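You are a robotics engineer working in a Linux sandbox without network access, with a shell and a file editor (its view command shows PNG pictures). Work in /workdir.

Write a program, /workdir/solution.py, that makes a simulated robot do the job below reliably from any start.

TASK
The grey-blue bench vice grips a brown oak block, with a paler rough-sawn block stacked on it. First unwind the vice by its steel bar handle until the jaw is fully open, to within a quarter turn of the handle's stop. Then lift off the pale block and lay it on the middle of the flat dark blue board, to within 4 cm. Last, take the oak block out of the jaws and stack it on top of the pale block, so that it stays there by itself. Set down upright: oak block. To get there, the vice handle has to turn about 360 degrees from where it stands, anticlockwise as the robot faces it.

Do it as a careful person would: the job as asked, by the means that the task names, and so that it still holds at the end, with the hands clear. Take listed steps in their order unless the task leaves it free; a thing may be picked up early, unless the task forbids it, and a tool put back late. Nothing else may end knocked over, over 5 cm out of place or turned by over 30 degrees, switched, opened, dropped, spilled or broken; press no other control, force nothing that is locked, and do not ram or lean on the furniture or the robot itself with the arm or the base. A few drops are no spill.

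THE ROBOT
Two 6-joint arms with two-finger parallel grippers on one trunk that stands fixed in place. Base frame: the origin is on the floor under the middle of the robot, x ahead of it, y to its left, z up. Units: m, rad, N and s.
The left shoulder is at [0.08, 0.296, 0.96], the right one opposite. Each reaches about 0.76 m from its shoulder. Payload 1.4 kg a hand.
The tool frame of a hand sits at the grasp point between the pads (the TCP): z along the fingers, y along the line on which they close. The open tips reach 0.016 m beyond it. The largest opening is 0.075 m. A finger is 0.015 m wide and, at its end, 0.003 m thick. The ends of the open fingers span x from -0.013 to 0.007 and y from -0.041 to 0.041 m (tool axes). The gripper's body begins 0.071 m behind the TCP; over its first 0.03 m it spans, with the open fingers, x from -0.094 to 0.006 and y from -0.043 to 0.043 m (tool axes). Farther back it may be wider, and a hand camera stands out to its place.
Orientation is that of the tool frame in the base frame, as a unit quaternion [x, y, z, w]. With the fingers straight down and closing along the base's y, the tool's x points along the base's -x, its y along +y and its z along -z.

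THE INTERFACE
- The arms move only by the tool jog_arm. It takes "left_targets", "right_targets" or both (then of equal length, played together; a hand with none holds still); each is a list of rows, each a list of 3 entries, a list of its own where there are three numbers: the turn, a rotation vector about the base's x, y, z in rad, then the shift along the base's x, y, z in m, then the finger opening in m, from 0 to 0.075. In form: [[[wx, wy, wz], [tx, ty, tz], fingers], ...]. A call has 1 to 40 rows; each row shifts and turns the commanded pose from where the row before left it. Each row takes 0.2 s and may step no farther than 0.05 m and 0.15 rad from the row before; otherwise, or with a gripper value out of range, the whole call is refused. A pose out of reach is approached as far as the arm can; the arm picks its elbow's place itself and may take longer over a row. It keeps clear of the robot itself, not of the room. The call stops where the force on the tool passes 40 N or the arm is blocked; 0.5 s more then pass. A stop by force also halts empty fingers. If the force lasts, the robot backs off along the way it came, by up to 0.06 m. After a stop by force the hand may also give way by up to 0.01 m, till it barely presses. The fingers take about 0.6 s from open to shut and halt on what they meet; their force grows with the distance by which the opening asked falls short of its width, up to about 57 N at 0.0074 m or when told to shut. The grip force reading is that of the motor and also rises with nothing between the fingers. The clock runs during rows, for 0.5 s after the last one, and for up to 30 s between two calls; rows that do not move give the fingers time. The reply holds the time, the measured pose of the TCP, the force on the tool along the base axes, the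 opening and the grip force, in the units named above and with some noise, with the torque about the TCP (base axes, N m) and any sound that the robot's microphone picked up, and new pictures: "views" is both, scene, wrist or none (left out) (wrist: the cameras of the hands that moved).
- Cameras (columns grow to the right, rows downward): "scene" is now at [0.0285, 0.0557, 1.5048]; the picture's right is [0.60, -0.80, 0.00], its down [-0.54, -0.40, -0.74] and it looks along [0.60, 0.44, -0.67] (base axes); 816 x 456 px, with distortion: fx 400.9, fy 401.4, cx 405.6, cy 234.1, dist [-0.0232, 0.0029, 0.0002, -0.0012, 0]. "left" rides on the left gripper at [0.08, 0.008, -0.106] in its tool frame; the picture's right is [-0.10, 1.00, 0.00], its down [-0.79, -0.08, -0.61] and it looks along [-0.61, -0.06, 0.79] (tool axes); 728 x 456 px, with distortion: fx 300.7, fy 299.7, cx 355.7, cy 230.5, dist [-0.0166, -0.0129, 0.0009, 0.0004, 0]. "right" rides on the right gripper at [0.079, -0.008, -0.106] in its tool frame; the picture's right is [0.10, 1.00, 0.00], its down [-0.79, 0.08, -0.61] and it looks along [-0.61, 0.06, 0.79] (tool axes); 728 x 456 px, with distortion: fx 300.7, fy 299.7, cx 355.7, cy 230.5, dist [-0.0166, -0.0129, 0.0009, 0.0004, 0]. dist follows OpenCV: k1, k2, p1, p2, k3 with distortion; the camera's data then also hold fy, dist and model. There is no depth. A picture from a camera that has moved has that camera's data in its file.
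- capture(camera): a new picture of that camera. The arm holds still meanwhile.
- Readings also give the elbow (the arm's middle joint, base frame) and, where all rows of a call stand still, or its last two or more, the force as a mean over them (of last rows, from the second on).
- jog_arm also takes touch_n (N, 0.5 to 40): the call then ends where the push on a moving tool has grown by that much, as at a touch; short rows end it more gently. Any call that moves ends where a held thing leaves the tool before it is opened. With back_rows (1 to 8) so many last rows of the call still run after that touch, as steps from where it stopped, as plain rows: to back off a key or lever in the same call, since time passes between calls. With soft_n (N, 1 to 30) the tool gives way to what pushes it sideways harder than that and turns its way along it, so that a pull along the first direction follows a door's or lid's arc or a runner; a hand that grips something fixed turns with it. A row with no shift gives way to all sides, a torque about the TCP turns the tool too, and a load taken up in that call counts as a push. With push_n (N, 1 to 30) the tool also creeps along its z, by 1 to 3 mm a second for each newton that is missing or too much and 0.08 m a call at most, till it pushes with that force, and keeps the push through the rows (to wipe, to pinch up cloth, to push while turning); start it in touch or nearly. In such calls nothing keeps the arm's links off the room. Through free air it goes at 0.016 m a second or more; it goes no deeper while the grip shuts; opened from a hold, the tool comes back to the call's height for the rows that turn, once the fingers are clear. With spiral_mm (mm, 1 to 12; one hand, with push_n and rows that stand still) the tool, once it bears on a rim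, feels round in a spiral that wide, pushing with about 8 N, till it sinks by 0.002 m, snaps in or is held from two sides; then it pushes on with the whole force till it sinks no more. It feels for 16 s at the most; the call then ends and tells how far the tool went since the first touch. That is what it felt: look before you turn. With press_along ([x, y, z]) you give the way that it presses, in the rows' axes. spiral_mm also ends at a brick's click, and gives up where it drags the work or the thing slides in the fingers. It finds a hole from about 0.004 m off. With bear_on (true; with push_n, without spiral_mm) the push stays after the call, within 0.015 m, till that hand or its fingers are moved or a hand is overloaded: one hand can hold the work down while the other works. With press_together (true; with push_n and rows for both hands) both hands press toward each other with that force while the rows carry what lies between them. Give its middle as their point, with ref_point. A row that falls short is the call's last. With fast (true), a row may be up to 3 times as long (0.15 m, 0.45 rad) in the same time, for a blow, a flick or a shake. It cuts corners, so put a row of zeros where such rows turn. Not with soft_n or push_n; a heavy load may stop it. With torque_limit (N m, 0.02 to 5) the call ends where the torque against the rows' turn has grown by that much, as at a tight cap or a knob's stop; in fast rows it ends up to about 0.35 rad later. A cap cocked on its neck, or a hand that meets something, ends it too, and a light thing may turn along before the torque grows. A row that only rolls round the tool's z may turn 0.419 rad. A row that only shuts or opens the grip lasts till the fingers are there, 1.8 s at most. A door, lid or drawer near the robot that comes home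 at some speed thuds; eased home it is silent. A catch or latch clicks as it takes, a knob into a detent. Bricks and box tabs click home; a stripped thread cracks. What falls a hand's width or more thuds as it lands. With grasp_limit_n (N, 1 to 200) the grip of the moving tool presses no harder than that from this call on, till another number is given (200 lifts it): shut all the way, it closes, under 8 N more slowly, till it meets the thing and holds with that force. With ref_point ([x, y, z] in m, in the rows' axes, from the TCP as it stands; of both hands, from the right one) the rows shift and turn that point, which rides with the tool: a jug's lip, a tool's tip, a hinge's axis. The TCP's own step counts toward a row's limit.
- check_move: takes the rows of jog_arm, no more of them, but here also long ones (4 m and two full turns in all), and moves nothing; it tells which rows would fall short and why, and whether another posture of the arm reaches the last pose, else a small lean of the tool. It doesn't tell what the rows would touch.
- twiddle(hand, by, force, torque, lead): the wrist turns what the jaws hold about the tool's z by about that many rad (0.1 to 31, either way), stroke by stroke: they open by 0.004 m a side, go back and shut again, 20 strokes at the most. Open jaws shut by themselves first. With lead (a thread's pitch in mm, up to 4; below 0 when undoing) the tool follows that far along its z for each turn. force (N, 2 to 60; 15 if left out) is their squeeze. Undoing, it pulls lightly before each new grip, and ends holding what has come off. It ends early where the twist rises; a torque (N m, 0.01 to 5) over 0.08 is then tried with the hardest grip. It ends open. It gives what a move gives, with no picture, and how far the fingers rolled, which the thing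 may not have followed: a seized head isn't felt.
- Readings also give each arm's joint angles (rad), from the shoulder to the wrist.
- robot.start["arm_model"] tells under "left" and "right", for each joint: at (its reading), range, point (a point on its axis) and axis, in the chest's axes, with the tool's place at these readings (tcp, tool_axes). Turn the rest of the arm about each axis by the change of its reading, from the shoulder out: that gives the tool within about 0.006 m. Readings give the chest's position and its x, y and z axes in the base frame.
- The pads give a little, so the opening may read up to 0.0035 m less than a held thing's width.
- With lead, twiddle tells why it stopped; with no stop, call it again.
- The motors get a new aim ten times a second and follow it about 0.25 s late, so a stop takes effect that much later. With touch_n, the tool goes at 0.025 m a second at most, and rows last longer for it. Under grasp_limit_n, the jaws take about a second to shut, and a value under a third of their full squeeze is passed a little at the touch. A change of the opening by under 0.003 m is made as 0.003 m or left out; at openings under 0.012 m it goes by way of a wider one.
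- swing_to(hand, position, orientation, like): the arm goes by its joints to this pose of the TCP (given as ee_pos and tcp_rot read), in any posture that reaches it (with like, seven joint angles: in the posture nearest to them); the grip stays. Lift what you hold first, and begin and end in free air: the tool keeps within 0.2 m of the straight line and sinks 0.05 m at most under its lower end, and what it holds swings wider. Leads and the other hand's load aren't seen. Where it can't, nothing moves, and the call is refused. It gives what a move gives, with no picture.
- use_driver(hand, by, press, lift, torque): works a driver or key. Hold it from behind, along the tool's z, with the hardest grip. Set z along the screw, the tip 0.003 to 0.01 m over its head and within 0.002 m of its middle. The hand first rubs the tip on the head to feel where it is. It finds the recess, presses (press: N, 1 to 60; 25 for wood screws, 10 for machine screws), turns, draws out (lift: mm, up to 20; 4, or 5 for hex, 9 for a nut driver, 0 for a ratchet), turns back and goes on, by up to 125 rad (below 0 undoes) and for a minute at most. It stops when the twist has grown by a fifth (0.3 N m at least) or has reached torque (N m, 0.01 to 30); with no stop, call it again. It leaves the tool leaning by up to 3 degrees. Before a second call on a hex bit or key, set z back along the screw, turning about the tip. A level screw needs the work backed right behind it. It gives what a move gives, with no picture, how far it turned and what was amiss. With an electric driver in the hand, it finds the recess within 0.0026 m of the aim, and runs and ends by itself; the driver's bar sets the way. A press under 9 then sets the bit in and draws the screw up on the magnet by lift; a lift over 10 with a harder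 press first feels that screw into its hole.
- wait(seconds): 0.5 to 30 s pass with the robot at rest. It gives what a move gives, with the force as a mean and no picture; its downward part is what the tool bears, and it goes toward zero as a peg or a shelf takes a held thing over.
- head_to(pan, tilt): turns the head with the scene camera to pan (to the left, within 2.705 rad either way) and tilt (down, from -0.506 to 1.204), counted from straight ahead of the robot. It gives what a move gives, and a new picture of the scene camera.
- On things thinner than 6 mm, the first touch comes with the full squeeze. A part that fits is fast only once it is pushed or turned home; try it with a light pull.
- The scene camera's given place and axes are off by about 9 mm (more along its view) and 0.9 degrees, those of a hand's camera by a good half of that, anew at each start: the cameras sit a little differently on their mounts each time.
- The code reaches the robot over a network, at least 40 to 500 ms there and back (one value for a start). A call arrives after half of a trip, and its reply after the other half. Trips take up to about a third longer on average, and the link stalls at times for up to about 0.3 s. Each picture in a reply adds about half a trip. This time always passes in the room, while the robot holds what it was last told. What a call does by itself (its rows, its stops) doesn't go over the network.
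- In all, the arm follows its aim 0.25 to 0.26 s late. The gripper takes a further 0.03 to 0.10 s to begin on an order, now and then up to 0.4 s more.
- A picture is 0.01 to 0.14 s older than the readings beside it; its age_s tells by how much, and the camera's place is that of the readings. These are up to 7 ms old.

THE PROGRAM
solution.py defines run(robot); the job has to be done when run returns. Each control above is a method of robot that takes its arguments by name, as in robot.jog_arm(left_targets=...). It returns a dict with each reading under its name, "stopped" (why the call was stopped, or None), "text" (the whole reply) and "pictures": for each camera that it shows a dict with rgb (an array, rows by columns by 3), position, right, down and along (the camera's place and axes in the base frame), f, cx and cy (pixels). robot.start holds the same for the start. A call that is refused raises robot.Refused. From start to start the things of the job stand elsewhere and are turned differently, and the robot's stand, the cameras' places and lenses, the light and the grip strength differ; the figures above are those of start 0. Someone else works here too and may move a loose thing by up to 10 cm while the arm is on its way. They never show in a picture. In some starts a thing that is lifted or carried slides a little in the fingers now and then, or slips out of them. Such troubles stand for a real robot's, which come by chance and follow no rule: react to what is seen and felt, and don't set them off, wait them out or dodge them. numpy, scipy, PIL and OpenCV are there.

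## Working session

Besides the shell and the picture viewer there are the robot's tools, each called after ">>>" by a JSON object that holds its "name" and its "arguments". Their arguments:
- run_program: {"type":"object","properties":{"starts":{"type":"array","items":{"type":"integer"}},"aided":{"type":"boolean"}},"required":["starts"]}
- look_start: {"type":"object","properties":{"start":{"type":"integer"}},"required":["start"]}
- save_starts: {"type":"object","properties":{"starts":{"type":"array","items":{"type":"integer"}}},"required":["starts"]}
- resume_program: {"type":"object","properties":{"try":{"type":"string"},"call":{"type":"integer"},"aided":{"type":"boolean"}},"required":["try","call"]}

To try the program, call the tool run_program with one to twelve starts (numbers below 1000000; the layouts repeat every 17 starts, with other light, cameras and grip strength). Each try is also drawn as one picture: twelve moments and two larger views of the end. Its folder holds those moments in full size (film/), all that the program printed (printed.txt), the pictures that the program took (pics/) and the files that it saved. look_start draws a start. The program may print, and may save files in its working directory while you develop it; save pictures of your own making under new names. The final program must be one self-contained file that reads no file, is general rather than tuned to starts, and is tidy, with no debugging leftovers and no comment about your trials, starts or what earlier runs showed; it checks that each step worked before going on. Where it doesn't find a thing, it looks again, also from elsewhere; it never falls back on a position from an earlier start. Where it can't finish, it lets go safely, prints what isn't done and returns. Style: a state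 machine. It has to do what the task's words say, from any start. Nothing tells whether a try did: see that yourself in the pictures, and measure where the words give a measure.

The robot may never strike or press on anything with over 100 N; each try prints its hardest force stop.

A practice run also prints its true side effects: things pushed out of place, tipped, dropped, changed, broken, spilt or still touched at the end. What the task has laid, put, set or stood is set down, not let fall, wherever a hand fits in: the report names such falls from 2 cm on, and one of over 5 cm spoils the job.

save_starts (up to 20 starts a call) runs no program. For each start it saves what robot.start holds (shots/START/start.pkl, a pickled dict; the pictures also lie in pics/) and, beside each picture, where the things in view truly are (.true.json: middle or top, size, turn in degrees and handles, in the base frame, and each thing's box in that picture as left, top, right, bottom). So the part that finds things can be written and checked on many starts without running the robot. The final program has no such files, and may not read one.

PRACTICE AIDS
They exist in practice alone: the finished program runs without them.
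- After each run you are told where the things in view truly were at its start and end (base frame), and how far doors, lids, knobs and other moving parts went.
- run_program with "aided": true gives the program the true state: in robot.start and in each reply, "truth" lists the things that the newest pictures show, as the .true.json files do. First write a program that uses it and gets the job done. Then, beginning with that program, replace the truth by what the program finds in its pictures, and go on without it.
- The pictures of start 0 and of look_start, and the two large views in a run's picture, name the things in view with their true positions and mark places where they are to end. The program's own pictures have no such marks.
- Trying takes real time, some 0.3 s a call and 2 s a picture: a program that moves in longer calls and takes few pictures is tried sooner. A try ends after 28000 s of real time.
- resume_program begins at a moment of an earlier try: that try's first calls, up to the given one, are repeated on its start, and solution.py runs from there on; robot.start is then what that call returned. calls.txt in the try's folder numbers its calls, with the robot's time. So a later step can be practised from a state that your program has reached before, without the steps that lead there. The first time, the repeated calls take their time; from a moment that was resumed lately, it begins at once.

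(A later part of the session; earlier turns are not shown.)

```bash
cd /workdir; cat src/6_*.py
```

```text
# ---------------------------------------------------------------- planning grips and ways

AMPLE = 0.02
LIFT = 0.03
PULL_OUT = 0.028


def arm_balls(arm, tools, width):
    """Centres and radii of the spheres of the hand, and of those of the links, at these tool poses."""
    hand, frames = hand_balls(width), forward(arm.side, arm.joints(tools)[0])[1]
    links = np.concatenate([apply(frame, balls[:, :3]) for frame, balls in zip(frames, LINK_BALLS)], -2)
    return (apply(tools, hand[:, :3]), hand[:, 3]), (links, np.concatenate(LINK_BALLS)[:, 3])


def ease(arm, tools, width, obstacles, leeway=0.0):
    """The lesser (m, up to AMPLE) of the arm's spare reach and its gap to the obstacles at each tool pose.

    The nearer to the fingertips, the better the hand's place is known, and the more a gap counts.
    """
    result = np.minimum(arm.joints(tools)[1] + leeway, AMPLE)
    within = np.flatnonzero(result > 0)
    counts = np.interp(hand_balls(width)[:, 2], (-0.1, -0.05, -0.005), (1.0, 2.0, 4.0))
    for some in np.array_split(within, 1 + len(within) // 2000):
        (hand, hand_radii), (links, link_radii) = arm_balls(arm, tools[some], width)
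        room, middles = (gaps(links, obstacles) - link_radii).min(1), hand.mean(1)
        for solid in obstacles:
            near = solid.distance(middles) < 0.17
            room[near] = np.minimum(room[near], ((solid.distance(hand[near]) - hand_radii) * counts).min(1))
        result[some] = np.minimum(result[some], room)
    return result


def free_way(arm, goal, obstacles):
    """Poses that take the empty hand to the goal by its joints, round the obstacles."""
    ends = np.array([arm.leaned(arm.aim), arm.leaned(goal)])

    def curves(bends, count):
        t = np.linspace(0, 1, count)[:, None]
        bow = 6.75 * t * (1 - t) * ((1 - t) * bends[:, None, :6] + t * bends[:, None, 6:])
        return np.clip(ends[0] + t * (ends[1] - ends[0]) + bow, JOINT_LOW, JOINT_HIGH)

    def judge(bends, count=28):
        tools = arm.at_joints(curves(bends, count))
        (hand, hand_radii), (links, link_radii) = arm_balls(arm, tools, arm.opening)
        centres = np.concatenate([hand, links], -2)
        room = gaps(centres, obstacles) - np.r_[hand_radii, link_radii]
        wanted = np.minimum(0.04, np.min([room[:, [k]] + 0.25 * np.linalg.norm(centres - centres[:, [k]], axis=-1)
                                          for k in (0, -1)], 0))
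        lack = np.maximum(wanted - room, 0).max(-1)
        length = np.linalg.norm(np.diff(centres, axis=1), axis=-1).sum(1).mean(-1)
        return lack.max(1), 30 * lack.max(1) + 30 * lack.mean(1) + length + 0.05 * np.linalg.norm(bends, axis=1)

    random, crowd = np.random.default_rng(0), np.zeros((1, 12))
    for size in (0.4, 0.3, 0.2, 0.15, 0.1, 0.1, 0.05, 0.05) if judge(crowd)[0][0] > 0.004 else ():
        children = crowd[random.integers(len(crowd), size=60)]
        crowd = np.concatenate([crowd, children + size * random.normal(size=(60, 12)) * random.random((60, 1))])
        crowd = crowd[np.argsort(judge(crowd)[1])[:6]]
    if judge(crowd[:1], 80)[0][0] > 0.03:
        raise Trouble(f"there is no free way for the {arm.side} arm")
    tools = arm.at_joints(curves(crowd[:1], 200)[0])
    return paced(tools, 0.035, 0.13)


def paced(poses, step, turn):
    """Poses along a finely sampled way, at most about a step or a turn apart and closer near its ends."""
    cost = np.maximum(np.linalg.norm(np.diff(place_of(poses), axis=0), axis=1) / step,
                      np.linalg.norm(spin_between(poses[:-1], poses[1:]), axis=1) / turn)
    run = np.r_[0.0, np.cumsum(cost)]
    t = np.linspace(0, 1, 3 + int(1.25 * run[-1]))[1:]
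    return poses[np.minimum(np.searchsorted(run, run[-1] * (t - 0.25 * np.sin(2 * np.pi * t) / (2 * np.pi))), len(cost))]


@dataclass
class Grips:
    """Tool poses in a block's frame, the poses from which the hand comes to them, their widths and their costs."""
    tools: np.ndarray
    standoffs: np.ndarray
    widths: np.ndarray
    costs: np.ndarray


def end_grips(name):
    """Grips from a block's -x end, nearer or farther from its middle, flat or steep.

    They span its width. Those that span the oak block's height serve to set it up when it lies on its side.
    """
    pitches = np.r_[0:50:5, 50:81:10]
    table = {"pale": grid((0.0, 0.025, 0.045, 0.056, 0.064, 0.072), (0.004, 0.011), pitches, [0]),
             "oak": np.r_[grid((0.0, 0.03, 0.053, 0.065), (0.004, 0.016, 0.025), pitches, [0]),
                          grid((0.05, 0.06), [0.004], range(30, 91, 10), (90, -90))]}
    depth, height, pitch, roll = (table[name] * (1, 1, rad(1), rad(1))).T
    tools = pose(rotation=about(0, roll)) @ pose(np.c_[-depth, 0 * depth, height], pointing(0.0, pitch))
    shape, hand = SHAPES[name], hand_balls(OPEN + 0.02)
    fits = (shape.distance(apply(tools, hand[:, :3])) - hand[:, 3]).min(1) > 0.008
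    backs = tools[:, None] @ pose(grid([0.0], [0.0], -np.arange(0.05, 0.15, 0.005)))
    clear = shape.distance(apply(backs, [(0.007, 0, 0.016)])[..., 0, :]) > 0.028
    lever = WEIGHTS[name] * (0.03 * depth + 0.2 * np.maximum(depth - 0.055, 0))
    costs = lever + 0.1 * height + 0.004 * abs(pitch - 0.8) + 0.05 * abs(roll)
    return Grips(tools[fits], backs[np.arange(len(tools)), clear.argmax(1)][fits],
                 2 * np.abs(tools[fits, :3, 1]) @ shape.half, costs[fits])


GRIPS = {name: end_grips(name) for name in WEIGHTS}


def access(arm, world, name, places, rise=LIFT):
    """The ease of taking or leaving a block at each of these places with each of its grips."""
    grips, obstacles = GRIPS[name], world.obstacles(name)
    tools, standoffs = places[:, None] @ grips.tools, places[:, None] @ grips.standoffs
    stages = ((tools, 0.0), (shifted(tools, rise * UP), 0.003), (standoffs, 0.016),
              (shifted(tools, place_of(standoffs - tools) / 2), 0.012))
    result = np.minimum(np.min([arm.joints(stage)[1] + leeway for stage, leeway in stages], 0), AMPLE)
    for stage, leeway in stages:
        left = result > 0
        result[left] = np.minimum(result[left], ease(arm, stage[left], OPEN, obstacles, leeway))
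    return result


def worth(eases):
    """What an ease is worth: 0 when it is ample, ever less as it shrinks, and -1 when it is gone."""
    return np.where(eases > 0.001, 0.4 * AMPLE * (1 - (AMPLE + 0.002) / (np.abs(eases) + 0.002)), -1.0)


def both_ways(places):
    return np.concatenate([places, places @ flat((0, 0, 0), np.pi)])


def either_way(worths):
    """For places listed both ways round, the better worth of each pair."""
    return np.tile(worths.reshape(2, -1).max(0), 2)


def perches(world, yaws, shifts):
    """Places for the oak block on the pale one, turned from it and shifted along it, and what they cost."""
    yaw, shift = grid(rad(yaws), shifts).T
    seats = flat(np.outer(shift, (1, 0, 0)) + (SHAPES["pale"].half[2] + SHAPES["oak"].half[2]) * UP, yaw)
    return world.places["pale"] @ seats, 0.25 * np.abs(shift) + 0.02 * np.abs(yaw)


def spots_aside(world, name):
    """Free places on the bench, and what they cost."""
    depths = (-0.04, -0.02, 0.0, 0.02, 0.05, 0.09, 0.13, 0.18)
    u, v, yaw = grid(depths, np.arange(-0.21, 0.33, 0.03), rad(np.arange(0, 180, 15))).T
    places = flat(np.c_[u, v, 0 * u + SHAPES[name].half[2]], yaw)
    places = world.vice @ places[apply(places, outline(name))[..., 0].min(1) > BENCH_EDGE - 0.012]
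    corners = apply(places, outline(name))
    room = np.minimum(gaps(corners, world.solids(name, "board") + moved(OFF_LIMITS, world.vice)),
                      gaps(corners, [world.solid("board")]) + 0.015).min(1)
    travel = np.linalg.norm(place_of(places - world.places[name]), axis=1)
    return places[room > 0.025], (0.1 * np.maximum(0.07 - room, 0) + 0.01 * travel)[room > 0.025]


def goals(world, name, purpose):
    """Places for a block on the board, on the pale block or aside, and what each falls short of the ideal.

    With a finger under it, the oak block can only be set down where it overhangs the pale one.
    """
    if purpose == "lay":
        yaw, shift = grid(rad(np.arange(0, 180, 6)), (0.0, 0.01, -0.01, 0.018, -0.018, 0.025, -0.025)).T
        middle = place_of(world.places["board"]) + (SHAPES["board"].half[2] + SHAPES[name].half[2]) * UP
        groups = [(flat(middle, yaw) @ pose(np.outer(shift, (1, 0, 0))), 0.3 * np.abs(shift))]
    elif purpose == "stack":
        groups = [perches(world, range(-12, 13, 6), np.linspace(-0.03, 0.03, 7))]
    else:
        groups = [spots_aside(world, name)]
        if name == "oak" and world.in_place("pale"):
            groups.append(perches(world, range(-90, 90, 10), (-0.055, -0.045, 0.0, 0.045, 0.055)))
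    places, costs = map(np.concatenate, zip(*groups))
    return both_ways(places), np.tile(costs, 2)


@dataclass
class Move:
    """An arm takes a block from start to goal with one of its grips; held is the tool's pose in the block's frame."""
    name: str
    arm: Arm
    start: np.ndarray
    grip: int
    goal: np.ndarray
    purpose: str
    aloft: bool = False
    retried: bool = False

    def __post_init__(self):
        self.held, self.standoff = GRIPS[self.name].tools[self.grip], GRIPS[self.name].standoffs[self.grip]
        self.width = GRIPS[self.name].widths[self.grip]
        self.approach = np.linalg.norm(place_of(self.standoff - self.held))


def starts(world, name):
    """Where a block may be once it is gripped, how high it must rise, and what each of its grips costs there.

    A hand that comes askew turns the block as it closes. From the jaws the block is first drawn part way out.
    """
    if world.in_jaws(name):
        place, rise = world.vice @ shifted(SEATS[name], (-jaw_travel(world.turned) / 2, 0, 0)), 0.055
        skews = rad([0.0, 3.5, -3.5])
        turns = flat((0, 0, 0), skews) @ pose((-PULL_OUT, 0, 0))
    else:
        place, rise = world.places[name], LIFT
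        skews = rad([0.0, 12.0, -12.0] if tilt(place) < 0.01 else [0.0])
        turns = flat((-0.06, 0, 0), skews) @ pose((0.06, 0, 0))
    places = (both_ways(place[None])[:, None] @ turns).reshape(-1, 4, 4)
    along = place_of(inverse(world.places[name]) @ places[:, None] @ GRIPS[name].tools)[..., 0]
    misses = np.abs(along) > SHAPES[name].half[0] + 0.008
    return places, rise, GRIPS[name].costs + 0.06 * np.tile(np.abs(skews), 2)[:, None] + misses


def best_moves(world, arms, name, places):
    """For each of these places the worth of the best move of a block there, and its arm, start and grip."""
    froms, rise, costs = starts(world, name)
    table = []
    for arm in arms:
        taking = worth(access(arm, world, name, froms, rise)) - costs
        leaving = worth(access(arm, world, name, places)) if taking.max() > -0.5 else np.full((len(places), 1), -1.0)
        table.append(taking[None] + leaving[:, None])
    table = np.stack(table, 1)
    choice = np.unravel_index(table.reshape(len(places), -1).argmax(1), table.shape[1:])
    return table.max((1, 2, 3)), [(arms[a], froms[s], g) for a, s, g in zip(*choice)]


def stacking_worth(world, arms, places):
    """How well the oak block could be stacked on the pale block, were that at each of these places."""
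    seats = places @ pose((0, 0, SHAPES["pale"].half[2] + SHAPES["oak"].half[2]))
    later = World(world.vice)
    later.turned, later.places = world.turned, {name: world.places[name] for name in ("oak", "board")}
    shifts = (0.0, 0.015, -0.015, 0.03, -0.03)
    worths = [best_moves(later, arms, "oak", seats @ pose((shift, 0, 0)))[0] - 0.25 * abs(shift) for shift in shifts]
    return np.maximum(either_way(np.max(worths, 0)), -0.15)


def onward_worth(world, arm, name, spots, places, costs):
    """For each spot the worth of the arm's best move of a block from there to one of the places."""
    leaving = (worth(access(arm, world, name, places)) - costs[:, None]).max(0)
    if leaving.max() < -0.5:
        return np.full(len(spots), -1.0)
    return either_way((worth(access(arm, world, name, spots)) - GRIPS[name].costs + leaving).max(1))


def priced_goals(world, arms, name, purpose):
    places, costs = goals(world, name, purpose)
    if purpose == "lay":
        costs = costs - stacking_worth(world, arms, places)
    return places, costs - costs.min()


def plan_move(world, arms, name, purpose):
    """The next move of a block toward its goal: straight there, or to a spot on the bench for a better grip."""
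    places, costs = priced_goals(world, arms, name, purpose)
    worths, choices = best_moves(world, arms, name, places)
    options = list(zip(worths - costs, choices, places, [purpose] * len(places)))
    if purpose != "aside" and (worths - costs).max() < -0.01:
        spots, crowding = goals(world, name, "aside")
        worths, choices = best_moves(world, arms, name, spots)
        onward = np.max([onward_worth(world, arm, name, spots, places, costs) for arm in arms], 0)
        on_bench = world.places[name][2, 3] < world.vice[2, 3] + SHAPES[name].half[2] + 0.03
        onward = onward if on_bench else np.maximum(onward, -0.2)
        options += zip(worths - crowding + onward - 0.005, choices, spots, ["aside"] * len(spots))
    best, best_worth = None, -0.5
    for merit, (arm, start, grip), goal, aim in sorted(options, key=lambda option: -option[0])[:25]:
        if merit > best_worth:
            move = Move(name, arm, start, grip, goal, aim)
            merit += carrying_way(world, move, shifted(start, LIFT * UP))[0] / 2
            if merit > best_worth + 0.001:
                best, best_worth = move, merit
    return best


def new_goal(world, arms, move):
    """Give a block that is in the hand the best goal that its grip allows, or else a spot aside."""
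    for purpose in (move.purpose, "aside"):
        places, costs = priced_goals(world, arms, move.name, purpose)
        worths = worth(access(move.arm, world, move.name, places)[:, move.grip]) - costs
        if worths.max() > -0.5:
            move.goal, move.purpose = places[worths.argmax()], purpose
            return
    raise Trouble(f"there is no place within reach for the {move.name} block")


def carrying_way(world, move, start):
    """The worth of the best way, low and clear of things, for a held block to just over its goal, and its corners."""
    hover, obstacles = shifted(move.goal, LIFT * UP), world.obstacles(move.name)
    back = -unit((start @ move.held)[:3, 2] * (1, 1, 0))
    best_worth, best = -2.0, None
    for rise, draw, share in product((0.0, 0.02, 0.04, 0.06), (0.0, 0.04, 0.08, 0.12), (0.0, 0.35, 0.7, 1.0)):
        out = shifted(start, rise * UP + draw * back)
        over = nudged(out, share * step_between(out, hover) * (1, 1, 0, 1, 1, 1))
        over[2, 3] = max(over[2, 3], hover[2, 3])
        blocks = polyline([start, out, over, hover], 0.015, 0.08)
        away = np.min([np.linalg.norm(place_of(blocks - end), axis=1) for end in (start, hover)], 0)
        room = gaps(apply(blocks, outline(move.name)), obstacles).min(1) + np.maximum(0.02 - 0.15 * away, 0)
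        easy = np.minimum(ease(move.arm, blocks @ move.held, move.width, obstacles, 0.014), 0.75 * room).min()
        merit = worth(easy) - 0.04 * rise - 0.01 * draw - 0.001 * share
        if merit > best_worth:
            best_worth, best = merit, [start, out, over, hover]
    return best_worth, best
```

```bash
cd /workdir; cat src/7_*.py; cat dev/harness.py dev/inject.py dev/show.py
```

```text
# ---------------------------------------------------------------- the job

EXPECTED_TURN, LEAST_TURN = rad(360), rad(300)
WRIST_ROLL = rad(105)
STEPS = ("unwind the vice", "lay the pale block on the board", "stack the oak block on it")
MOST_STEPS, MOST_TROUBLES = 70, 10


class State(Enum):
    SURVEY = auto()
    UNWIND = auto()
    ASSESS = auto()
    PICK = auto()
    CARRY = auto()
    PLACE = auto()
    RECOVER = auto()
    GIVE_UP = auto()
    END = auto()


class Job:
    """The state machine. Each state checks its own result and names the next state, or raises Trouble."""

    def __init__(self, robot):
        self.link = Link(robot)
        self.arms = [Arm(self.link, side) for side in ARM_BASE]
        self.world = self.turner = self.move = self.busy = self.doubted = None
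        self.torque = 1.0
        self.steps_done = 0
        self.troubles = []

    def run(self):
        state = State.SURVEY
        for step in range(MOST_STEPS + 1):
            if step == MOST_STEPS or len(self.troubles) >= MOST_TROUBLES:
                state = State.GIVE_UP
            state = self.step(state)
            if state is State.END:
                break

    def step(self, state):
        try:
            return getattr(self, state.name.lower())()
        except Trouble as trouble:
            self.troubles.append(str(trouble))
            print(f"{state.name.lower()}: {trouble}")
            return State.RECOVER if self.world else State.GIVE_UP

    # ------------------------------------------------------------ states

    def survey(self):
        """Find the vice, take the arms out of the view and look at the bench."""
        pictures = self.link.readings["pictures"]
        for side in ARM_BASE:
            self.link.find_fingers(side, pictures[side])
        vice = find_vice(self.link.view("scene", pictures["scene"]))
        for pan in (0.0, 0.7, -0.7, 0.3):
            if vice is None:
                vice = find_vice(self.look(pan, 0.75))
        if vice is None:
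            raise Trouble("the vice is not to be seen")
        self.world = World(vice)
        self.turner = max(self.arms, key=self.stroke_ease)
        self.share_bias((BENCH_HEIGHT - vice[2, 3]) * UP)
        self.park(*self.arms)
        view = self.face_bench()
        self.world.refit_vice(view)
        self.share_bias((BENCH_HEIGHT - self.world.vice[2, 3]) * UP)
        self.world.locate(view, "board")
        return State.UNWIND

    def unwind(self):
        """One stroke of the handle by its hub; strokes follow each other until the stop is felt."""
        world, arm = self.world, self.turner
        self.travel(arm, self.hub_grip(self.first_roll(), 0.05))
        self.take_bearings(arm)
        roll = self.first_roll()
        arm.move(self.hub_grip(roll, 0.03))
        arm.settle()
        self.grip(arm, self.hub_grip(roll), HUB_WIDTH)
        before = self.roll_of(arm)
        rolls = np.linspace(roll, -WRIST_ROLL, 2 + int((roll + WRIST_ROLL) / 0.1))[1:]
        stopped = arm.follow([self.hub_grip(to, jaw_travel(roll - to)) for to in rolls], torque_limit=self.torque)
        world.turned += before - self.roll_of(arm)
        self.let_go(0.05)
        if stopped is None and world.turned < 1.5 * EXPECTED_TURN:
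            return State.UNWIND
        if stopped is None or "torque" not in stopped:
            raise Trouble(f"the handle's stop was not felt: {stopped}")
        if world.turned < LEAST_TURN:
            self.torque = min(self.torque + 0.5, 2.0)
            raise Trouble(f"the handle stuck after {np.degrees(world.turned):.0f} degrees")
        world.unwound = True
        return State.ASSESS

    def assess(self):
        """With the hands out of the view, see where everything is and choose the next move."""
        world = self.world
        self.park(*self.arms)
        view = self.link.view("scene")
        world.see_bar(view, pose(), rad(np.arange(-45, 46, 5)))
        if world.turned < LEAST_TURN:
            world.unwound, self.steps_done = False, 0
            return State.UNWIND
        self.steps_done = 1
        for name in [name for name in ("board", "oak", "pale") if not world.locate(view, name)]:
            self.find(name, view)
        stacked = world.in_place("oak")
        laid = world.in_place("pale", -0.004 if stacked else 0.0)
        self.steps_done += laid
        if laid and stacked:
            print("The vice is open, the pale block lies on the board and the oak block stands on it.")
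            return State.END
        name, purpose = ("oak", "stack") if laid else ("oak", "aside") if world.oak_in_the_way() else ("pale", "lay")
        self.move = plan_move(world, self.arms, name, purpose)
        if self.move is None:
            raise Trouble(f"no grip on the {name} block gets it to its place")
        return State.PICK

    def pick(self):
        """Go to the block, see that it is still there, grip it and lift it."""
        world, move, arm = self.world, self.move, self.move.arm
        self.travel(arm, move.start @ move.standoff)
        self.take_bearings(arm, move.name)
        place = world.places[move.name]
        across = turn_of(place) @ move.held[:3, 1]
        start = shifted(move.start, across * (across @ place_of(place - move.start @ move.held)))
        arm.move(start @ move.standoff)
        arm.settle(min(0.003, (OPEN - move.width) / 3))
        self.grip(arm, start @ move.held, move.width)
        slack = place_of(inverse(start) @ place)[0]
        place = start @ pose((slack, 0, 0))
        if slack > 0.008:
            place = self.draw_out(arm, place)
        move.held = inverse(place) @ arm.tool
        arm.load_point = place_of(inverse(move.held))
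        world.fallen.pop(move.name, None)
        self.lift(arm, LIFT)
        return State.CARRY

    def carry(self):
        """Take the block to just over its goal; if what it is to rest on has been moved, follow that."""
        world, move, arm = self.world, self.move, self.move.arm
        merit, corners = carrying_way(world, move, arm.aim @ inverse(move.held))
        if merit < -0.5:
            new_goal(world, self.arms, move)
            merit, corners = carrying_way(world, move, arm.aim @ inverse(move.held))
        if merit < -0.5:
            raise Trouble(f"there is no free way for the {move.name} block")
        for leg, tolerance in ((corners[:2], 0.008), (corners[2:], 0.003)):
            arm.run(paced(polyline([arm.aim, *(corner @ move.held for corner in leg)], 0.002, 0.01), 0.016, 0.07))
            arm.settle(tolerance)
            self.check_held()
        view, support = self.link.view("scene"), SUPPORTS[move.name]
        self.see_held(view)
        seen = None if move.purpose == "aside" else world.search(view, support, thorough=False)
        if seen is None or apart(seen, world.places[support]) < 0.015:
            return State.PLACE
        world.places[support] = seen
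        if support == "pale" and not world.in_place("pale"):
            move.purpose = "aside"
        new_goal(world, self.arms, move)
        return State.CARRY

    def place(self):
        """Line the block up over its goal, set it down, see that it is there and let go."""
        world, move, arm = self.world, self.move, self.move.arm
        for last in (False, False, True):
            arm.move(shifted(move.goal, LIFT * UP) @ move.held, 0.008)
            arm.settle()
            self.check_held()
            arm.move(move.goal @ move.held, 0.005)
            self.set_down(arm)
            self.see_held(self.link.view("scene"), resting=True)
            near = np.linalg.norm(place_of(move.goal - world.places[move.name])) < 0.015
            if last or (near and (move.purpose == "aside" or world.in_place(move.name, 0.005))):
                break
            self.lift(arm, 0.02)
        self.let_go(move.approach)
        return State.ASSESS

    def recover(self):
        """Carry on once more with a block that is still in the hand; else let go and look again."""
        move = self.move
        if move and move.aloft and move.arm.grips(move.width) and not move.retried:
            move.retried = True
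            return State.CARRY
        self.free_hand()
        return State.ASSESS if self.world.unwound else State.UNWIND

    def give_up(self):
        parking = [partial(self.park, arm) for arm in self.arms]
        for action in (self.free_hand, self.free_hand, *parking) if self.world else ():
            try:
                action()
            except Trouble as trouble:
                print(f"give_up: {trouble}")
        print("Not done: " + "; ".join(STEPS[self.steps_done:]) + ".")
        return State.END

    # ------------------------------------------------------------ looking

    def look(self, pan, tilt):
        reply = self.link.call("head_to", pan=float(pan), tilt=float(np.clip(tilt, 0.0, 1.2)))
        return self.link.view("scene", reply["pictures"]["scene"])

    def face_bench(self, aside=0.0):
        way = apply(self.world.vice, [(0.1, 0.1 + aside, 0.03)])[0] - (0.0, 0.0, 1.5)
        return self.look(np.arctan2(way[1], way[0]), np.arctan2(-way[2], np.hypot(way[0], way[1])))

    def find(self, name, view):
        if self.world.locate(view, name):
            return
        found = any(self.world.locate(self.face_bench(aside), name) for aside in (0.25, -0.25))
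        self.face_bench()
        if not found:
            raise Trouble(f"the {name} piece is not to be seen")

    def share_bias(self, shift):
        """Most of the bias comes from the head's camera, and so holds for an arm that has not measured its own."""
        for arm in self.arms:
            if not arm.sighted:
                arm.rebias(np.r_[shift, 0.0, 0.0, 0.0])

    def take_bearings(self, arm, name=None):
        """Learn from the hand's camera where the hand is among the things, and exactly so beside its target."""
        world, view, read = self.world, self.link.view(arm.side), self.link.tool(arm.side)
        motion = read @ inverse(arm.tool)
        spread = np.repeat([0.012, 0.05], 3)
        whole = fit(view, moved(world.solids(), motion), place_of(read), spread, blurs=(10, 5, 2), tries=12)
        if whole.found < 0.35:
            raise Trouble(f"the {arm.side} hand's camera does not show what is expected")
        motion = whole.motion @ motion
        if name:
            motion = self.see_target(view, motion, name) @ motion
        else:
            world.see_bar(view, motion, rad(np.arange(-40, 41, 2)))
        arm.rebias(step_between(inverse(motion) @ read, read))
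        arm.sighted = True
        self.share_bias(arm.bias[:3])

    def see_target(self, view, motion, name):
        """The small motion that fits a block to the hand's picture. A doubt is left to the head's camera to settle."""
        last, others = self.world.places[name], moved(self.world.solids(name), motion)
        look = lambda spread, **search: best_fit(view, [SHAPES[name]], [motion @ last], spread, others, **search)
        vague = 1 if np.allclose(last, level(last)) else 3
        place, near = look(vague * np.array([0.004, 0.004, 0.003, 0.015, 0.015, 0.03]), tries=4 * vague)
        other, far = look((0.035, 0.035, 0.003, 0.015, 0.015, 0.2), blurs=(12, 6, 2), tries=8)
        doubtful = near.found < 0.62 or (far.found > near.found + 0.08 and apart(place, other) > 0.015)
        if doubtful and (self.doubted is None or apart(self.doubted, last) > 0.01):
            self.doubted = last
            raise Trouble(f"the {name} block is not where it was")
        return near.motion if near.found > 0.55 else pose()

    def see_held(self, view, resting=False):
        """Measure how the block lies in the hand."""
        world, move = self.world, self.move
        guess = move.arm.tool @ inverse(move.held)
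        guesses, spread = [guess], (0.01, 0.01, 0.006, 0.04, 0.04, 0.05)
        if resting:
            drop, sight = move.goal[2, 3] - guess[2, 3], place_of(guess) - view.eye
            guesses = [level(shifted(guess, drop * way / way[2])) for way in (UP, sight)]
            guess, spread = guesses[0], (0.008, 0.008, 0.002, 0.02, 0.02, 0.04)
        place, best = best_fit(view, [SHAPES[move.name]], guesses, spread, world.solids(move.name), tries=4)
        world.places[move.name] = place if best.plausible else guess
        move.held = inverse(world.places[move.name]) @ move.arm.tool

    # ------------------------------------------------------------ moving

    def travel(self, arm, goal):
        others = [solid for other in self.arms if other is not arm for solid in arm_solids(other.side, other.tool)]
        arm.come_to()
        arm.trim = np.zeros(6)
        arm.run(free_way(arm, goal, self.world.obstacles() + others))

    def park(self, *arms):
        for arm in arms:
            if np.abs(arm.joints(arm.aim)[0] - PARKED[arm.side]).max() > 0.15:
                self.travel(arm, arm.at_joints(PARKED[arm.side]))

    def hub_grip(self, roll, back=0.0):
        return self.world.hub() @ pose((-0.007 - back, 0, 0), pointing(0.0, 0.0, roll)) @ pose((0.005, 0, 0))

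    def first_roll(self):
        """The roll at which the bar lies between the fingers, with as much as can be of the wrist's range ahead."""
        return WRIST_ROLL - (WRIST_ROLL - np.pi / 2 + self.world.slant) % np.pi

    def roll_of(self, arm):
        turn = turn_of(inverse(self.hub_grip(0.0)) @ arm.tool)
        return np.arctan2(turn[1, 0], turn[0, 0])

    def stroke_ease(self, arm):
        rolls = np.linspace(-WRIST_ROLL, WRIST_ROLL, 9)
        return arm.joints(np.array([self.hub_grip(roll, back) for roll in rolls for back in (0.0, 0.03)]))[1].min()

    def grip(self, arm, tool, width):
        self.busy = arm
        arm.move(tool, 0.01)
        if not arm.settle():
            arm.relax()
        arm.hold(opening=0.0)
        if not arm.grips(width):
            raise Trouble(f"the fingers closed to {arm.width:.3f} m, not to {width:.3f} m")

    def draw_out(self, arm, place):
        """Slide the block part way out of the jaws and grip it nearer to its middle; returns where it then is."""
        held = inverse(place) @ arm.tool
        arm.move(self.move.start @ held, 0.006)
        arm.settle()
        place = flat((*place_of(arm.tool @ inverse(held))[:2], place[2, 3]), heading(self.move.start))
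        self.world.places[self.move.name] = place
        arm.relax()
        arm.hold(opening=OPEN)
        self.grip(arm, self.move.start @ self.move.held, self.move.width)
        return place

    def lift(self, arm, height):
        self.move.aloft = True
        arm.hold(4, weight=WEIGHTS[self.move.name])
        arm.move(shifted(arm.aim, height * UP), 0.006)
        self.check_held()

    def check_held(self):
        if not self.move.arm.grips(self.move.width):
            raise Trouble(f"the {self.move.name} block has left the hand")

    def set_down(self, arm, tries=5):
        """Hand the weight over to what is below, and press lightly until the hand sinks no farther."""
        arm.hold(5, weight=0.0)
        for _ in range(tries):
            height = arm.tool[2, 3]
            arm.move(shifted(arm.aim, -0.008 * UP), 0.004)
            if height - arm.tool[2, 3] < 0.003:
                self.move.aloft = False
                return
        raise Trouble("nothing bears the block")

    def let_go(self, back):
        """Take the strain out of the working arm, open its fingers and draw them straight back."""
        arm = self.busy
        arm.weight = 0.0
        arm.relax()
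        arm.hold(opening=OPEN)
        arm.come_to()
        stopped = arm.follow(line(arm.aim, arm.aim @ pose((0, 0, -back)), 0.01))
        if stopped and stopped != "out of reach":
            raise Trouble(f"the {arm.side} hand does not come free: {stopped}")
        self.busy = None

    def free_hand(self):
        """Set down whatever the working hand still holds, or note that it has fallen, and take the hand back."""
        arm, move = self.busy, self.move
        if move and move.aloft and arm.grips(move.width):
            self.set_down(arm, 25)
        elif move and move.aloft:
            self.world.lose(move.name, place_of(arm.tool @ inverse(move.held)))
            move.aloft = False
        if arm:
            self.let_go(move.approach if self.world.unwound else 0.05)


def run(robot):
    Job(robot).run()

# ================================================================ dev harness (not part of the solution)
import pickle as _pk, sys as _sys, time as _time, traceback as _tb, copy as _copy
np.set_printoptions(precision=4, suppress=True, linewidth=200)
_LOG = {"views": [], "fits": [], "calls": [], "states": []}
_TRUE = {}
_NAMES = {"rough sawn block": "pale", "oak block": "oak", "door blank offcut": "board", "vice handle": "handle"}
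_JOB = []
def _truth(rep):
    for x in rep.get("truth") or []:
        if x["name"] in _NAMES: _TRUE[_NAMES[x["name"]]] = x
def _tline():
    o = []
    for n in ("pale", "oak", "board"):
        if n in _TRUE: t = _TRUE[n]; o.append(f"{n}{t['centre']}y{t['yaw']:.0f}t{t['tilt']}")
    if "handle" in _TRUE: o.append(f"h{_TRUE['handle']['now']}")
    return " ".join(o)
_call0 = Link.call
def _call(self, control, **a):
    rep = _call0(self, control, **a); _truth(rep)
    chain = "/".join(f.name for f in _tb.extract_stack()[:-1] if f.name not in ("run", "step", "_step", "follow", "<module>", "_run0", "_view", "_run_code", "_run_module_as_main"))
    chain = "/".join(chain.split("/")[-3:])
    s = f"  #{len(_LOG['calls'])+1} {control} {chain}"
    if control == "jog_arm":
        side = "left" if "left_targets" in a else "right"; arm = [x for x in _JOB[0].arms if x.side == side][0]
        e = step_between(arm.aim, arm.tool); r = self.readings
        s += f" {side[0]} n={len(a[side+'_targets'])} t={r['time_s']} p={place_of(arm.tool)} e={(e[:3]*1000).round()} {np.degrees(e[3:]).round()} w={arm.width} g={r[side+'_grasp_force']} F={r[side+'_ft_force']} M={r[side+'_moment']} m={arm.joints(arm.aim)[1]*1000:.0f}"
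        ex = [l for l in rep["text"].split("\n") if not l.startswith(("left_", "right_", "chest", "head", "time_s", "stops so far", "left joints", "right joints"))]
        if ex or rep["stopped"]: s += f"\n      !! {rep['stopped']} {ex}"
    print(s)
    _LOG["calls"].append((control, a, {k: v for k, v in rep.items() if k != "pictures"}))
    return rep
Link.call = _call
_view0 = Link.view
def _view(self, camera, picture=None):
    picture = picture or self.call("capture", camera=camera)["pictures"][camera]
    v = _view0(self, camera, picture); v.id = len(_LOG["views"]); j = _JOB[0]
    _LOG["views"].append(dict(camera=camera, fingers={s: f.__dict__ for s, f in self.fingers.items()}, pic={k: x for k, x in picture.items() if k != "rgb"}, jpg=cv2.imencode(".png", picture["rgb"])[1],
        readings={k: x for k, x in self.readings.items() if k != "pictures"}, truth=_copy.deepcopy(_TRUE), call=len(_LOG["calls"]), state=_LOG["states"][-1],
        world=_copy.deepcopy(j.world.__dict__) if j.world else None, bias={a.side: a.bias.copy() for a in j.arms},
        move={k: (x.side if k == "arm" else _copy.deepcopy(x)) for k, x in j.move.__dict__.items()} if j.move else None))
    if _TRUE: print("      truth", _tline())
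    return v
Link.view = _view
_fit0 = fit
def fit(view, solids, pivot, spread, others=(), blurs=(4, 2, 1), **kw):
    view.id = getattr(view, "id", len(_LOG["views"]))
    f = _fit0(view, solids, pivot, spread, others, blurs, **kw)
    who = [x.name for x in _tb.extract_stack()[:-1] if x.name not in ("best_fit", "sight", "<listcomp>", "<genexpr>")][-1]
    T = f.motion @ solids[0].frame; view.id = getattr(view, 'id', len(_LOG['views'])); s = f"      fit v{view.id} {who} "
    if len(solids) == 1:
        n = {"navy": "board"}.get(solids[0].colour, solids[0].colour)
        s += f"{n} {place_of(T)} y{np.degrees(heading(T)):.1f} t{np.degrees(tilt(T)):.1f}"
        if n in _TRUE: s += f" -true={((place_of(T) - _TRUE[n]['centre']) * 1000).round()}"
    d = np.r_[apply(f.motion, [pivot])[0] - pivot, spin_between(pose(), f.motion)]
    print(s + f" moved={(d[:3]*1000).round()} {np.degrees(d[3:]).round(1)} found={f.found:.2f} col={f.colour:.2f} n={f.edges} merit={f.merit:.2f}")
    _LOG["fits"].append(dict(view=view.id, who=who, solids=[x.__dict__ for x in solids], pivot=pivot, spread=spread, others=[x.__dict__ for x in others], blurs=blurs, result=f.__dict__))
    return f
_step0 = Job.step
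def _step(self, state):
    if not _JOB: _JOB.append(self)
    _LOG["states"].append(state.name); t = _time.process_time()
    print("==", state.name)
    nxt = _step0(self, state); w = self.world
    if w: print(f"   -> {nxt.name} cpu={_time.process_time()-t:.1f} turned={np.degrees(w.turned):.0f} slant={np.degrees(w.slant):.0f}", " ".join(f"{a.side[0]}bias={(a.bias[:3]*1000).round()}{np.degrees(a.bias[3:]).round(1)}" for a in self.arms))
    if nxt is State.PICK:
        m = self.move; g = m.held
        print(f"   MOVE {m.name} {m.arm.side} {m.purpose} d={-g[0,3]:.3f} h={g[2,3]:.3f} pitch={np.degrees(np.arcsin(-g[2,2])):.0f} goal={place_of(m.goal)} y{np.degrees(heading(m.goal)):.0f}")
    return nxt
Job.step = _step
_run0 = run
def run(robot):
    _truth(robot.start); _JOB.clear(); _TRUE.clear(); _truth(robot.start)
    for v in _LOG.values(): v.clear()
    try: _run0(robot)
    except Exception: _tb.print_exc(file=_sys.stdout)
    finally:
        _pk.dump(_LOG, open("log.pkl", "wb"))
        print(" " * 2600, "STATES", " ".join(s[:3] for s in _LOG["states"]), "| troubles:", [t[:60] for t in _JOB[0].troubles[:5]], len(_JOB[0].troubles), "| undone:", STEPS[_JOB[0].steps_done:])


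# ================================================================ dev only: injected drops
_run1 = Arm.run
_DROPS = {"n": 0}
def _arm_run(self, aims, **kw):
    names = [f.name for f in _tb.extract_stack()]
    if names[-2] == "carry":
        j = _JOB[0]; key = (j.move.name, j.move.purpose)
        rnd = _DROPS.setdefault("rnd", np.random.default_rng(int(abs(j.world.vice[0, 3]) * 1e7)))
        n = _DROPS.get(j.move.name, 0)
        if n < _MOST[j.move.name] and len(aims) > 3 and rnd.random() < (0.3 if len(aims) < 12 else 1.0):
            _DROPS[j.move.name] = n + 1
            k = max(1, int(len(aims) * rnd.random()))
            _run1(self, aims[:k], **kw)
            print(f"   INJECT {key} at {k}/{len(aims)} block at {place_of(self.tool @ inverse(j.move.held))}")
            self.weight = 0.0
            self.follow([self.aim], opening=OPEN); j.move.width = 0.02
            raise Trouble("injected drop")
    return _run1(self, aims, **kw)
Arm.run = _arm_run
_MOST = {"pale": 1, "oak": 1}
_run2 = run
def run(robot):
    _DROPS.clear(); _run2(robot)
import sys,glob,re
n,st=(sys.argv[1].split('_')+['*'])[:2]; n=int(n); a=int(sys.argv[2]) if len(sys.argv)>2 else 0; b=int(sys.argv[3]) if len(sys.argv)>3 else 10**6
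f=glob.glob(f'/workdir/runs/{n:03d}_start{st}/printed.txt')[0]; k=0; prev=''; pend=[]
def flush():
    global pend
    if pend:
        best=sorted(pend,key=lambda l:-float(l.split('merit=')[1])); print(best[0]+(f'  (+{len(pend)-1} next {[l.split("merit=")[1] for l in best[1:3]]})' if len(pend)>1 else ''))
    pend=[]
for l in open(f):
    l=l.rstrip(); m=re.match(r'  #(\d+)',l)
    if m: k=int(m[1])
    if not a<=k<=b: continue
    l=re.sub(r'(?<=\d)\.(?=[ \]])','',l); l=re.sub(r'\s+',' ',l).replace('[ ','[').replace(' ]',']').replace('jog_arm ','').replace('-0 ','0 ').replace('-0]','0]')
    l=re.sub(r'(\d\.\d{3})\d',r'\1',l)
    if l.startswith(' fit') and (' search ' in l or 'find_vice' in l):
        if pend and pend[0].split()[1:4]!=l.split()[1:4] and 'find_vice' not in l: flush()
        pend.append(l); continue
    flush()
    if l.startswith(' truth'):
        if l==prev: continue
        prev=l
    if '!!' in l: l=l[:150]
    if 'STATES' in l: l=l[:400]
    if '-v' not in sys.argv and re.match(r' #\d+ ',l): l=re.sub(r' g=\S+| M=\[.*?\]','',l) if 'unwind ' not in l else l
    print(l)
flush()
```

```bash
cd /workdir; python dev/show.py 11_57 78 115; echo ------; python dev/show.py 11_49 70 115 | tail -45
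```

```text
 #78 pick/grip/move l n=8 t=202.3 p=[0.610 0.058 1.006] e=[2 2 -5] [1 1 0] w=0.074 F=[1.8, 0.5, 1.5] m=16
 #79 grip/settle/hold l n=2 t=203.3 p=[0.608 0.057 1.005] e=[0 0 -6] [0 1 0] w=0.074 F=[8.7, 0.1, -0.2] m=16
 #80 grip/settle/hold l n=2 t=204.3 p=[0.608 0.056 1.007] e=[1 0 -4] [0 0 0] w=0.074 F=[5.5, 0.0, -0.4] m=16
 #81 grip/settle/hold l n=2 t=205.3 p=[0.608 0.056 1.013] e=[1 0 2] [0 0 0] w=0.074 F=[6.7, -0.7, 0.3] m=16
 #82 pick/grip/hold l n=1 t=206.8 p=[0.604 0.055 1.011] e=[-4 -1 0] [0 1 -1] w=0.044 F=[4.8, 0.7, 0.3] m=16
 #83 pick/draw_out/move l n=6 t=208.6 p=[0.597 0.083 1.011] e=[3 -1 0] [1 -1 2] w=0.044 F=[9.9, -1.6, -0.2] m=7
 #84 draw_out/settle/hold l n=2 t=209.6 p=[0.596 0.083 1.011] e=[3 0 0] [1 -1 2] w=0.044 F=[-4.2, -3.3, -2.3] m=7
 #85 draw_out/settle/hold l n=2 t=210.6 p=[0.596 0.083 1.011] e=[3 0 0] [2 -1 2] w=0.044 F=[7.4, -2.4, 0.1] m=7
 #86 pick/draw_out/relax l n=1 t=211.4 p=[0.597 0.083 1.010] e=[1 0 -1] [0 1 0] w=0.044 F=[4.5, 0.4, 0.5] m=15
 #87 pick/draw_out/hold l n=1 t=212.4 p=[0.596 0.083 1.010] e=[0 0 -1] [0 1 0] w=0.074 F=[2.5, 0.0, 0.0] m=15
 #88 draw_out/grip/move l n=3 t=213.6 p=[0.599 0.058 1.013] e=[0 2 2] [0 1 1] w=0.074 F=[-5.9, 1.1, 0.5] m=16
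 #89 draw_out/grip/hold l n=1 t=215.1 p=[0.599 0.057 1.014] e=[1 1 3] [0 0 1] w=0.044 F=[-0.2, 0.8, 0.4] m=16
 #90 pick/lift/hold l n=4 t=216.5 p=[0.599 0.057 1.015] e=[1 1 4] [0 0 0] w=0.044 F=[1.8, 0.0, -0.8] m=16
 #91 pick/lift/move l n=6 t=218.3 p=[0.599 0.057 1.042] e=[1 1 1] [0 1 1] w=0.044 F=[-8.0, 0.3, -5.2] m=16
 -> CARRY cpu=3.7 turned=369 slant=369 lbias=[3 6 22][-1.3 -4.1 -1.5] rbias=[3 6 22][0 0 0]
== CARRY
 #92 carry l n=5 t=220.1 p=[0.598 0.057 1.081] e=[0 1 0] [0 0 1] w=0.044 F=[-15.6, 1.3, -7.1] m=7
 #93 carry l n=27 t=226.1 p=[0.755 0.221 1.047] e=[0 4 0] [-1 1 1] w=0.044 F=[-2.4, 1.7, -2.7] m=35
 #94 carry/settle/hold l n=2 t=227.1 p=[0.755 0.217 1.049] e=[1 0 2] [0 0 0] w=0.044 F=[9.9, 0.2, 0.4] m=35
 #95 capture carry
 truth pale[0.813, 0.224, 0.941]y86t0 oak[0.823, 0.217, 1.018]y176t2 board[0.835, 0.219, 0.909]y54t0 h1.0
 fit v12 see_held oak [0.806 0.208 1.016] y-4.2 t1.6 -true=[-17 -8 -2] moved=[-3 -10 -5] [0.1 1.6 0.3] found=0.91 col=0.94 n=58 merit=0.64
 fit v12 search pale [0.805 0.218 0.931] y-4.4 t0.1 -true=[-8 -5 -10] moved=[-3 1 0] [0.1 0 0.5] found=0.91 col=0.58 n=63 merit=0.48
 -> PLACE cpu=1.2 turned=369 slant=369 lbias=[3 6 22][-1.3 -4.1 -1.5] rbias=[3 6 22][0 0 0]
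== PLACE
 #96 place/move l n=2 t=229.7 p=[0.754 0.225 1.027] e=[-3 -2 -23] [0 4 0] w=0.044 F=[-1.8, 0.5, -0.8] m=37
 !! stopped in row 2 (left hand): the arm was blocked; the commanded pose is now the measured one ['stopped in row 2 (left hand): the arm was blocked;
place: the left arm stopped: stopped in row 2 (left hand): the arm was blocked; the commanded pose is now the measured one
 -> RECOVER cpu=0.0 turned=369 slant=369 lbias=[3 6 22][-1.3 -4.1 -1.5] rbias=[3 6 22][0 0 0]
== RECOVER
 -> CARRY cpu=0.0 turned=369 slant=369 lbias=[3 6 22][-1.3 -4.1 -1.5] rbias=[3 6 22][0 0 0]
== CARRY
 #97 carry l n=4 t=231.4 p=[0.758 0.225 1.065] e=[3 0 18] [0 -4 0] w=0.044 F=[-13.7, 0.4, -6.6] m=30
 #98 carry/settle/hold l n=2 t=232.4 p=[0.756 0.225 1.056] e=[2 0 9] [0 -2 0] w=0.044 F=[0.8, -0.3, -3.0] m=30
 #99 carry/settle/hold l n=2 t=233.4 p=[0.755 0.225 1.047] e=[1 0 0] [0 -1 0] w=0.044 F=[3.7, -0.5, -0.6] m=30
 #100 carry l n=3 t=234.6 p=[0.759 0.227 1.058] e=[2 0 8] [0 -1 0] w=0.044 F=[4.8, -0.9, -2.2] m=37
 #101 carry/settle/hold l n=2 t=235.5 p=[0.758 0.227 1.054] e=[1 0 4] [0 -1 0] w=0.044 F=[5.1, -0.6, -2.4] m=37
 #102 carry/settle/hold l n=2 t=237.0 p=[0.755 0.227 1.026] e=[-2 0 -24] [0 3 0] w=0.044 F=[-3.1, 0.4, -1.2] m=37
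 !! stopped in row 2 (left hand): the arm was blocked; the commanded pose is now the measured one ['stopped in row 2 (left hand): the arm was blocked;
carry: the left arm stopped: stopped in row 2 (left hand): the arm was blocked; the commanded pose is now the measured one
 -> RECOVER cpu=0.2 turned=369 slant=369 lbias=[3 6 22][-1.3 -4.1 -1.5] rbias=[3 6 22][0 0 0]
== RECOVER
 #103 free_hand/set_down/hold l n=5 t=238.6 p=[0.755 0.226 1.026] e=[0 -1 0] [0 0 0] w=0.044 F=[-4.8, 0.9, -3.1] m=39
 #104 free_hand/set_down/move l n=3 t=239.8 p=[0.756 0.227 1.025] e=[1 0 7] [0 -1 0] w=0.044 F=[3.0, -1.0, 2.6] m=42
 #105 free_hand/let_go/relax l n=1 t=240.6 p=[0.755 0.227 1.026] e=[0 1 1] [0 0 0] w=0.044 F=[-7.0, 0.6, -1.8] m=42
 #106 free_hand/let_go/hold l n=1 t=241.6 p=[0.757 0.227 1.031] e=[1 1 6] [0 -1 0] w=0.074 F=[-1.4, 1.0, -1.0] m=42
 #107 recover/free_hand/let_go l n=8 t=243.8 p=[0.684 0.233 1.045] e=[2 -1 8] [0 -2 0] w=0.074 F=[6.2, 0.0, 0.1] m=110
 -> ASSESS cpu=0.0 turned=369 slant=369 lbias=[3 6 22][-1.3 -4.1 -1.5] rbias=[3 6 22][0 0 0]
== ASSESS
 #108 assess/park/travel l n=27 t=249.8 p=[0.203 0.574 1.262] e=[3 -2 13] [2 -1 0] w=0.074 F=[2.0, 0.1, -2.9] m=77
 #109 capture assess
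 truth pale[0.813, 0.224, 0.941]y86t0 oak[0.823, 0.224, 0.999]y176t0 board[0.835, 0.219, 0.909]y54t0 h1.0
 fit v13 search board [0.828 0.213 0.898] y52.8 t0.5 -true=[-6 -5 -11] moved=[1 0 -1] [0.1 0.5 -0.1] found=0.98 col=0.48 n=96 merit=0.53
 fit v13 search oak [0.817 0.217 0.988] y-4.8 t0.6 -true=[-6 -6 -10] moved=[2 -5 0] [0.5 0.3 -4.8] found=0.91 col=0.95 n=99 merit=0.69  (+23 next ['0.68', '0.46'])
 fit v13 search pale [0.808 0.218 0.931] y-4.4 t0.1 -true=[-4 -5 -10] moved=[0 1 0] [-0.1 0 0.5] found=0.91 col=0.60 n=73 merit=0.49
The vice is open, the pale block lies on the board and the oak block stands on it.
 -> END cpu=5.1 turned=369 slant=369 lbias=[3 6 22][-1.3 -4.1 -1.5] rbias=[3 6 22][0 0 0]
 STATES SUR UNW UNW UNW ASS PIC CAR PLA ASS PIC CAR PLA REC CAR REC ASS | troubles: ['the left arm stopped: stopped in row 2 (left hand): the arm ', 'the left arm stopped: stopped in row 2 (left hand): the arm '] 2 | undone: ('stack the oak block on it',)
------
 #91 draw_out/grip/move l n=3 t=242.0 p=[0.681 0.064 0.988] e=[-1 1 2] [0 0 0] w=0.074 F=[-13.5, 3.8, -2.5] m=30
 #92 draw_out/grip/hold l n=1 t=243.7 p=[0.681 0.063 0.988] e=[-2 0 2] [0 0 0] w=0.044 F=[-5.9, 2.0, -0.8] m=30
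 #93 pick/lift/hold l n=4 t=245.2 p=[0.681 0.063 0.991] e=[-1 0 4] [0 0 0] w=0.044 F=[1.6, 0.3, -0.9] m=30
 #94 pick/lift/move l n=6 t=247.1 p=[0.682 0.063 1.019] e=[0 0 3] [0 -1 0] w=0.044 F=[-10.2, 3.5, -6.4] m=18
 -> CARRY cpu=5.2 turned=359 slant=359 lbias=[-4 -15 32][2.5 -5.5 -1.9] rbias=[-8 0 23][-0.6 -2.1 -0.8]
== CARRY
 #95 carry l n=7 t=249.4 p=[0.657 0.092 1.070] e=[4 1 -6] [0 0 0] w=0.044 F=[1.6, -1.3, -5.2] m=18
 #96 carry l n=21 t=254.2 p=[0.700 0.324 1.020] e=[0 1 0] [0 0 0] w=0.044 F=[-10.2, -0.1, -4.8] m=57
 #97 capture carry
 truth pale[0.752, 0.319, 0.941]y95t0 oak[0.76, 0.309, 1.026]y-180t2 board[0.749, 0.319, 0.909]y115t0 h0.8
 fit v15 see_held oak [0.757 0.320 1.015] y2.0 t0.7 -true=[-2 12 -10] moved=[3 -10 1] [-0.5 -0.7 -3.5] found=0.91 col=0.99 n=37 merit=0.59
 fit v15 search pale [0.755 0.330 0.927] y6.1 t0.3 -true=[3 12 -13] moved=[1 0 0] [-0.1 0.3 0.5] found=0.81 col=0.53 n=60 merit=0.36
 -> PLACE cpu=1.1 turned=359 slant=359 lbias=[-4 -15 32][2.5 -5.5 -1.9] rbias=[-8 0 23][-0.6 -2.1 -0.8]
== PLACE
 #98 place/move l n=2 t=256.9 p=[0.690 0.331 0.997] e=[-6 0 -23] [0 5 -1] w=0.044 F=[0.2, 0.7, -0.5] m=57
 !! stopped in row 2 (left hand): the arm was blocked; the commanded pose is now the measured one ['stopped in row 2 (left hand): the arm was blocked;
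place: the left arm stopped: stopped in row 2 (left hand): the arm was blocked; the commanded pose is now the measured one
 -> RECOVER cpu=0.0 turned=359 slant=359 lbias=[-4 -15 32][2.5 -5.5 -1.9] rbias=[-8 0 23][-0.6 -2.1 -0.8]
== RECOVER
 -> CARRY cpu=0.0 turned=359 slant=359 lbias=[-4 -15 32][2.5 -5.5 -1.9] rbias=[-8 0 23][-0.6 -2.1 -0.8]
== CARRY
 #99 carry l n=4 t=258.5 p=[0.699 0.332 1.033] e=[8 2 17] [0 -4 0] w=0.044 F=[-12.2, -0.5, -6.9] m=47
 #100 carry/settle/hold l n=2 t=259.6 p=[0.694 0.330 1.025] e=[4 -1 8] [0 -1 0] w=0.044 F=[2.5, 0.2, -2.1] m=47
 #101 carry/settle/hold l n=2 t=260.6 p=[0.690 0.330 1.008] e=[0 0 -8] [0 0 0] w=0.044 F=[8.4, -0.1, -2.3] m=47
 #102 carry/settle/hold l n=2 t=262.2 p=[0.685 0.330 0.998] e=[-5 0 -18] [0 3 0] w=0.044 F=[-0.9, 0.0, -0.6] m=47
 !! stopped in row 2 (left hand): the arm was blocked; the commanded pose is now the measured one ['stopped in row 2 (left hand): the arm was blocked;
carry: the left arm stopped: stopped in row 2 (left hand): the arm was blocked; the commanded pose is now the measured one
 -> RECOVER cpu=0.2 turned=359 slant=359 lbias=[-4 -15 32][2.5 -5.5 -1.9] rbias=[-8 0 23][-0.6 -2.1 -0.8]
== RECOVER
 #103 free_hand/set_down/hold l n=5 t=263.8 p=[0.686 0.330 0.998] e=[0 0 0] [0 0 0] w=0.044 F=[1.5, -0.6, -0.3] m=48
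 #104 free_hand/set_down/move l n=3 t=265.1 p=[0.687 0.331 0.996] e=[2 1 6] [0 -1 0] w=0.044 F=[2.0, -0.7, 1.6] m=52
 #105 free_hand/let_go/relax l n=1 t=265.9 p=[0.688 0.331 0.996] e=[0 0 0] [0 0 0] w=0.044 F=[1.1, -0.4, 0.3] m=52
 #106 free_hand/let_go/hold l n=1 t=267.0 p=[0.692 0.331 1.003] e=[5 0 7] [0 -2 0] w=0.074 F=[2.5, -0.9, -0.4] m=52
 #107 recover/free_hand/let_go l n=8 t=269.2 p=[0.625 0.324 1.042] e=[1 3 7] [0 -1 1] w=0.074 F=[1.4, 0.9, -0.2] m=92
 -> ASSESS cpu=0.0 turned=359 slant=359 lbias=[-4 -15 32][2.5 -5.5 -1.9] rbias=[-8 0 23][-0.6 -2.1 -0.8]
== ASSESS
 #108 assess/park/travel l n=30 t=277.5 p=[0.210 0.598 1.245] e=[2 1 6] [0 0 0] w=0.074 F=[-1.1, -1.1, -3.8] m=77
 #109 capture assess
 truth pale[0.753, 0.319, 0.941]y95t0 oak[0.745, 0.321, 0.999]y-176t0 board[0.749, 0.319, 0.909]y115t0 h0.8
 fit v16 search board [0.750 0.330 0.894] y115.9 t0.3 -true=[2 12 -14] moved=[0 0 0] [-0.3 0 0] found=0.99 col=0.67 n=85 merit=0.64
 fit v16 search oak [0.747 0.333 0.985] y5.2 t0.4 -true=[2 13 -14] moved=[0 1 0] [0.3 -0.3 5.2] found=0.95 col=0.99 n=97 merit=0.77  (+22 next ['0.75', '0.71'])
 fit v16 search pale [0.754 0.330 0.927] y5.4 t0.2 -true=[2 11 -13] moved=[0 0 0] [0.2 0 -0.1] found=0.85 col=0.55 n=72 merit=0.41
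The vice is open, the pale block lies on the board and the oak block stands on it.
 -> END cpu=6.6 turned=359 slant=359 lbias=[-4 -15 32][2.5 -5.5 -1.9] rbias=[-8 0 23][-0.6 -2.1 -0.8]
 STATES SUR UNW UNW UNW ASS PIC CAR PLA ASS PIC CAR PLA ASS PIC CAR PLA REC CAR REC ASS | troubles: ['the left arm stopped: stopped in row 2 (left hand): the arm ', 'the left arm stopped: stopped in row 2 (left hand): the arm '] 2 | undone: ('stack the oak block on it',)
```

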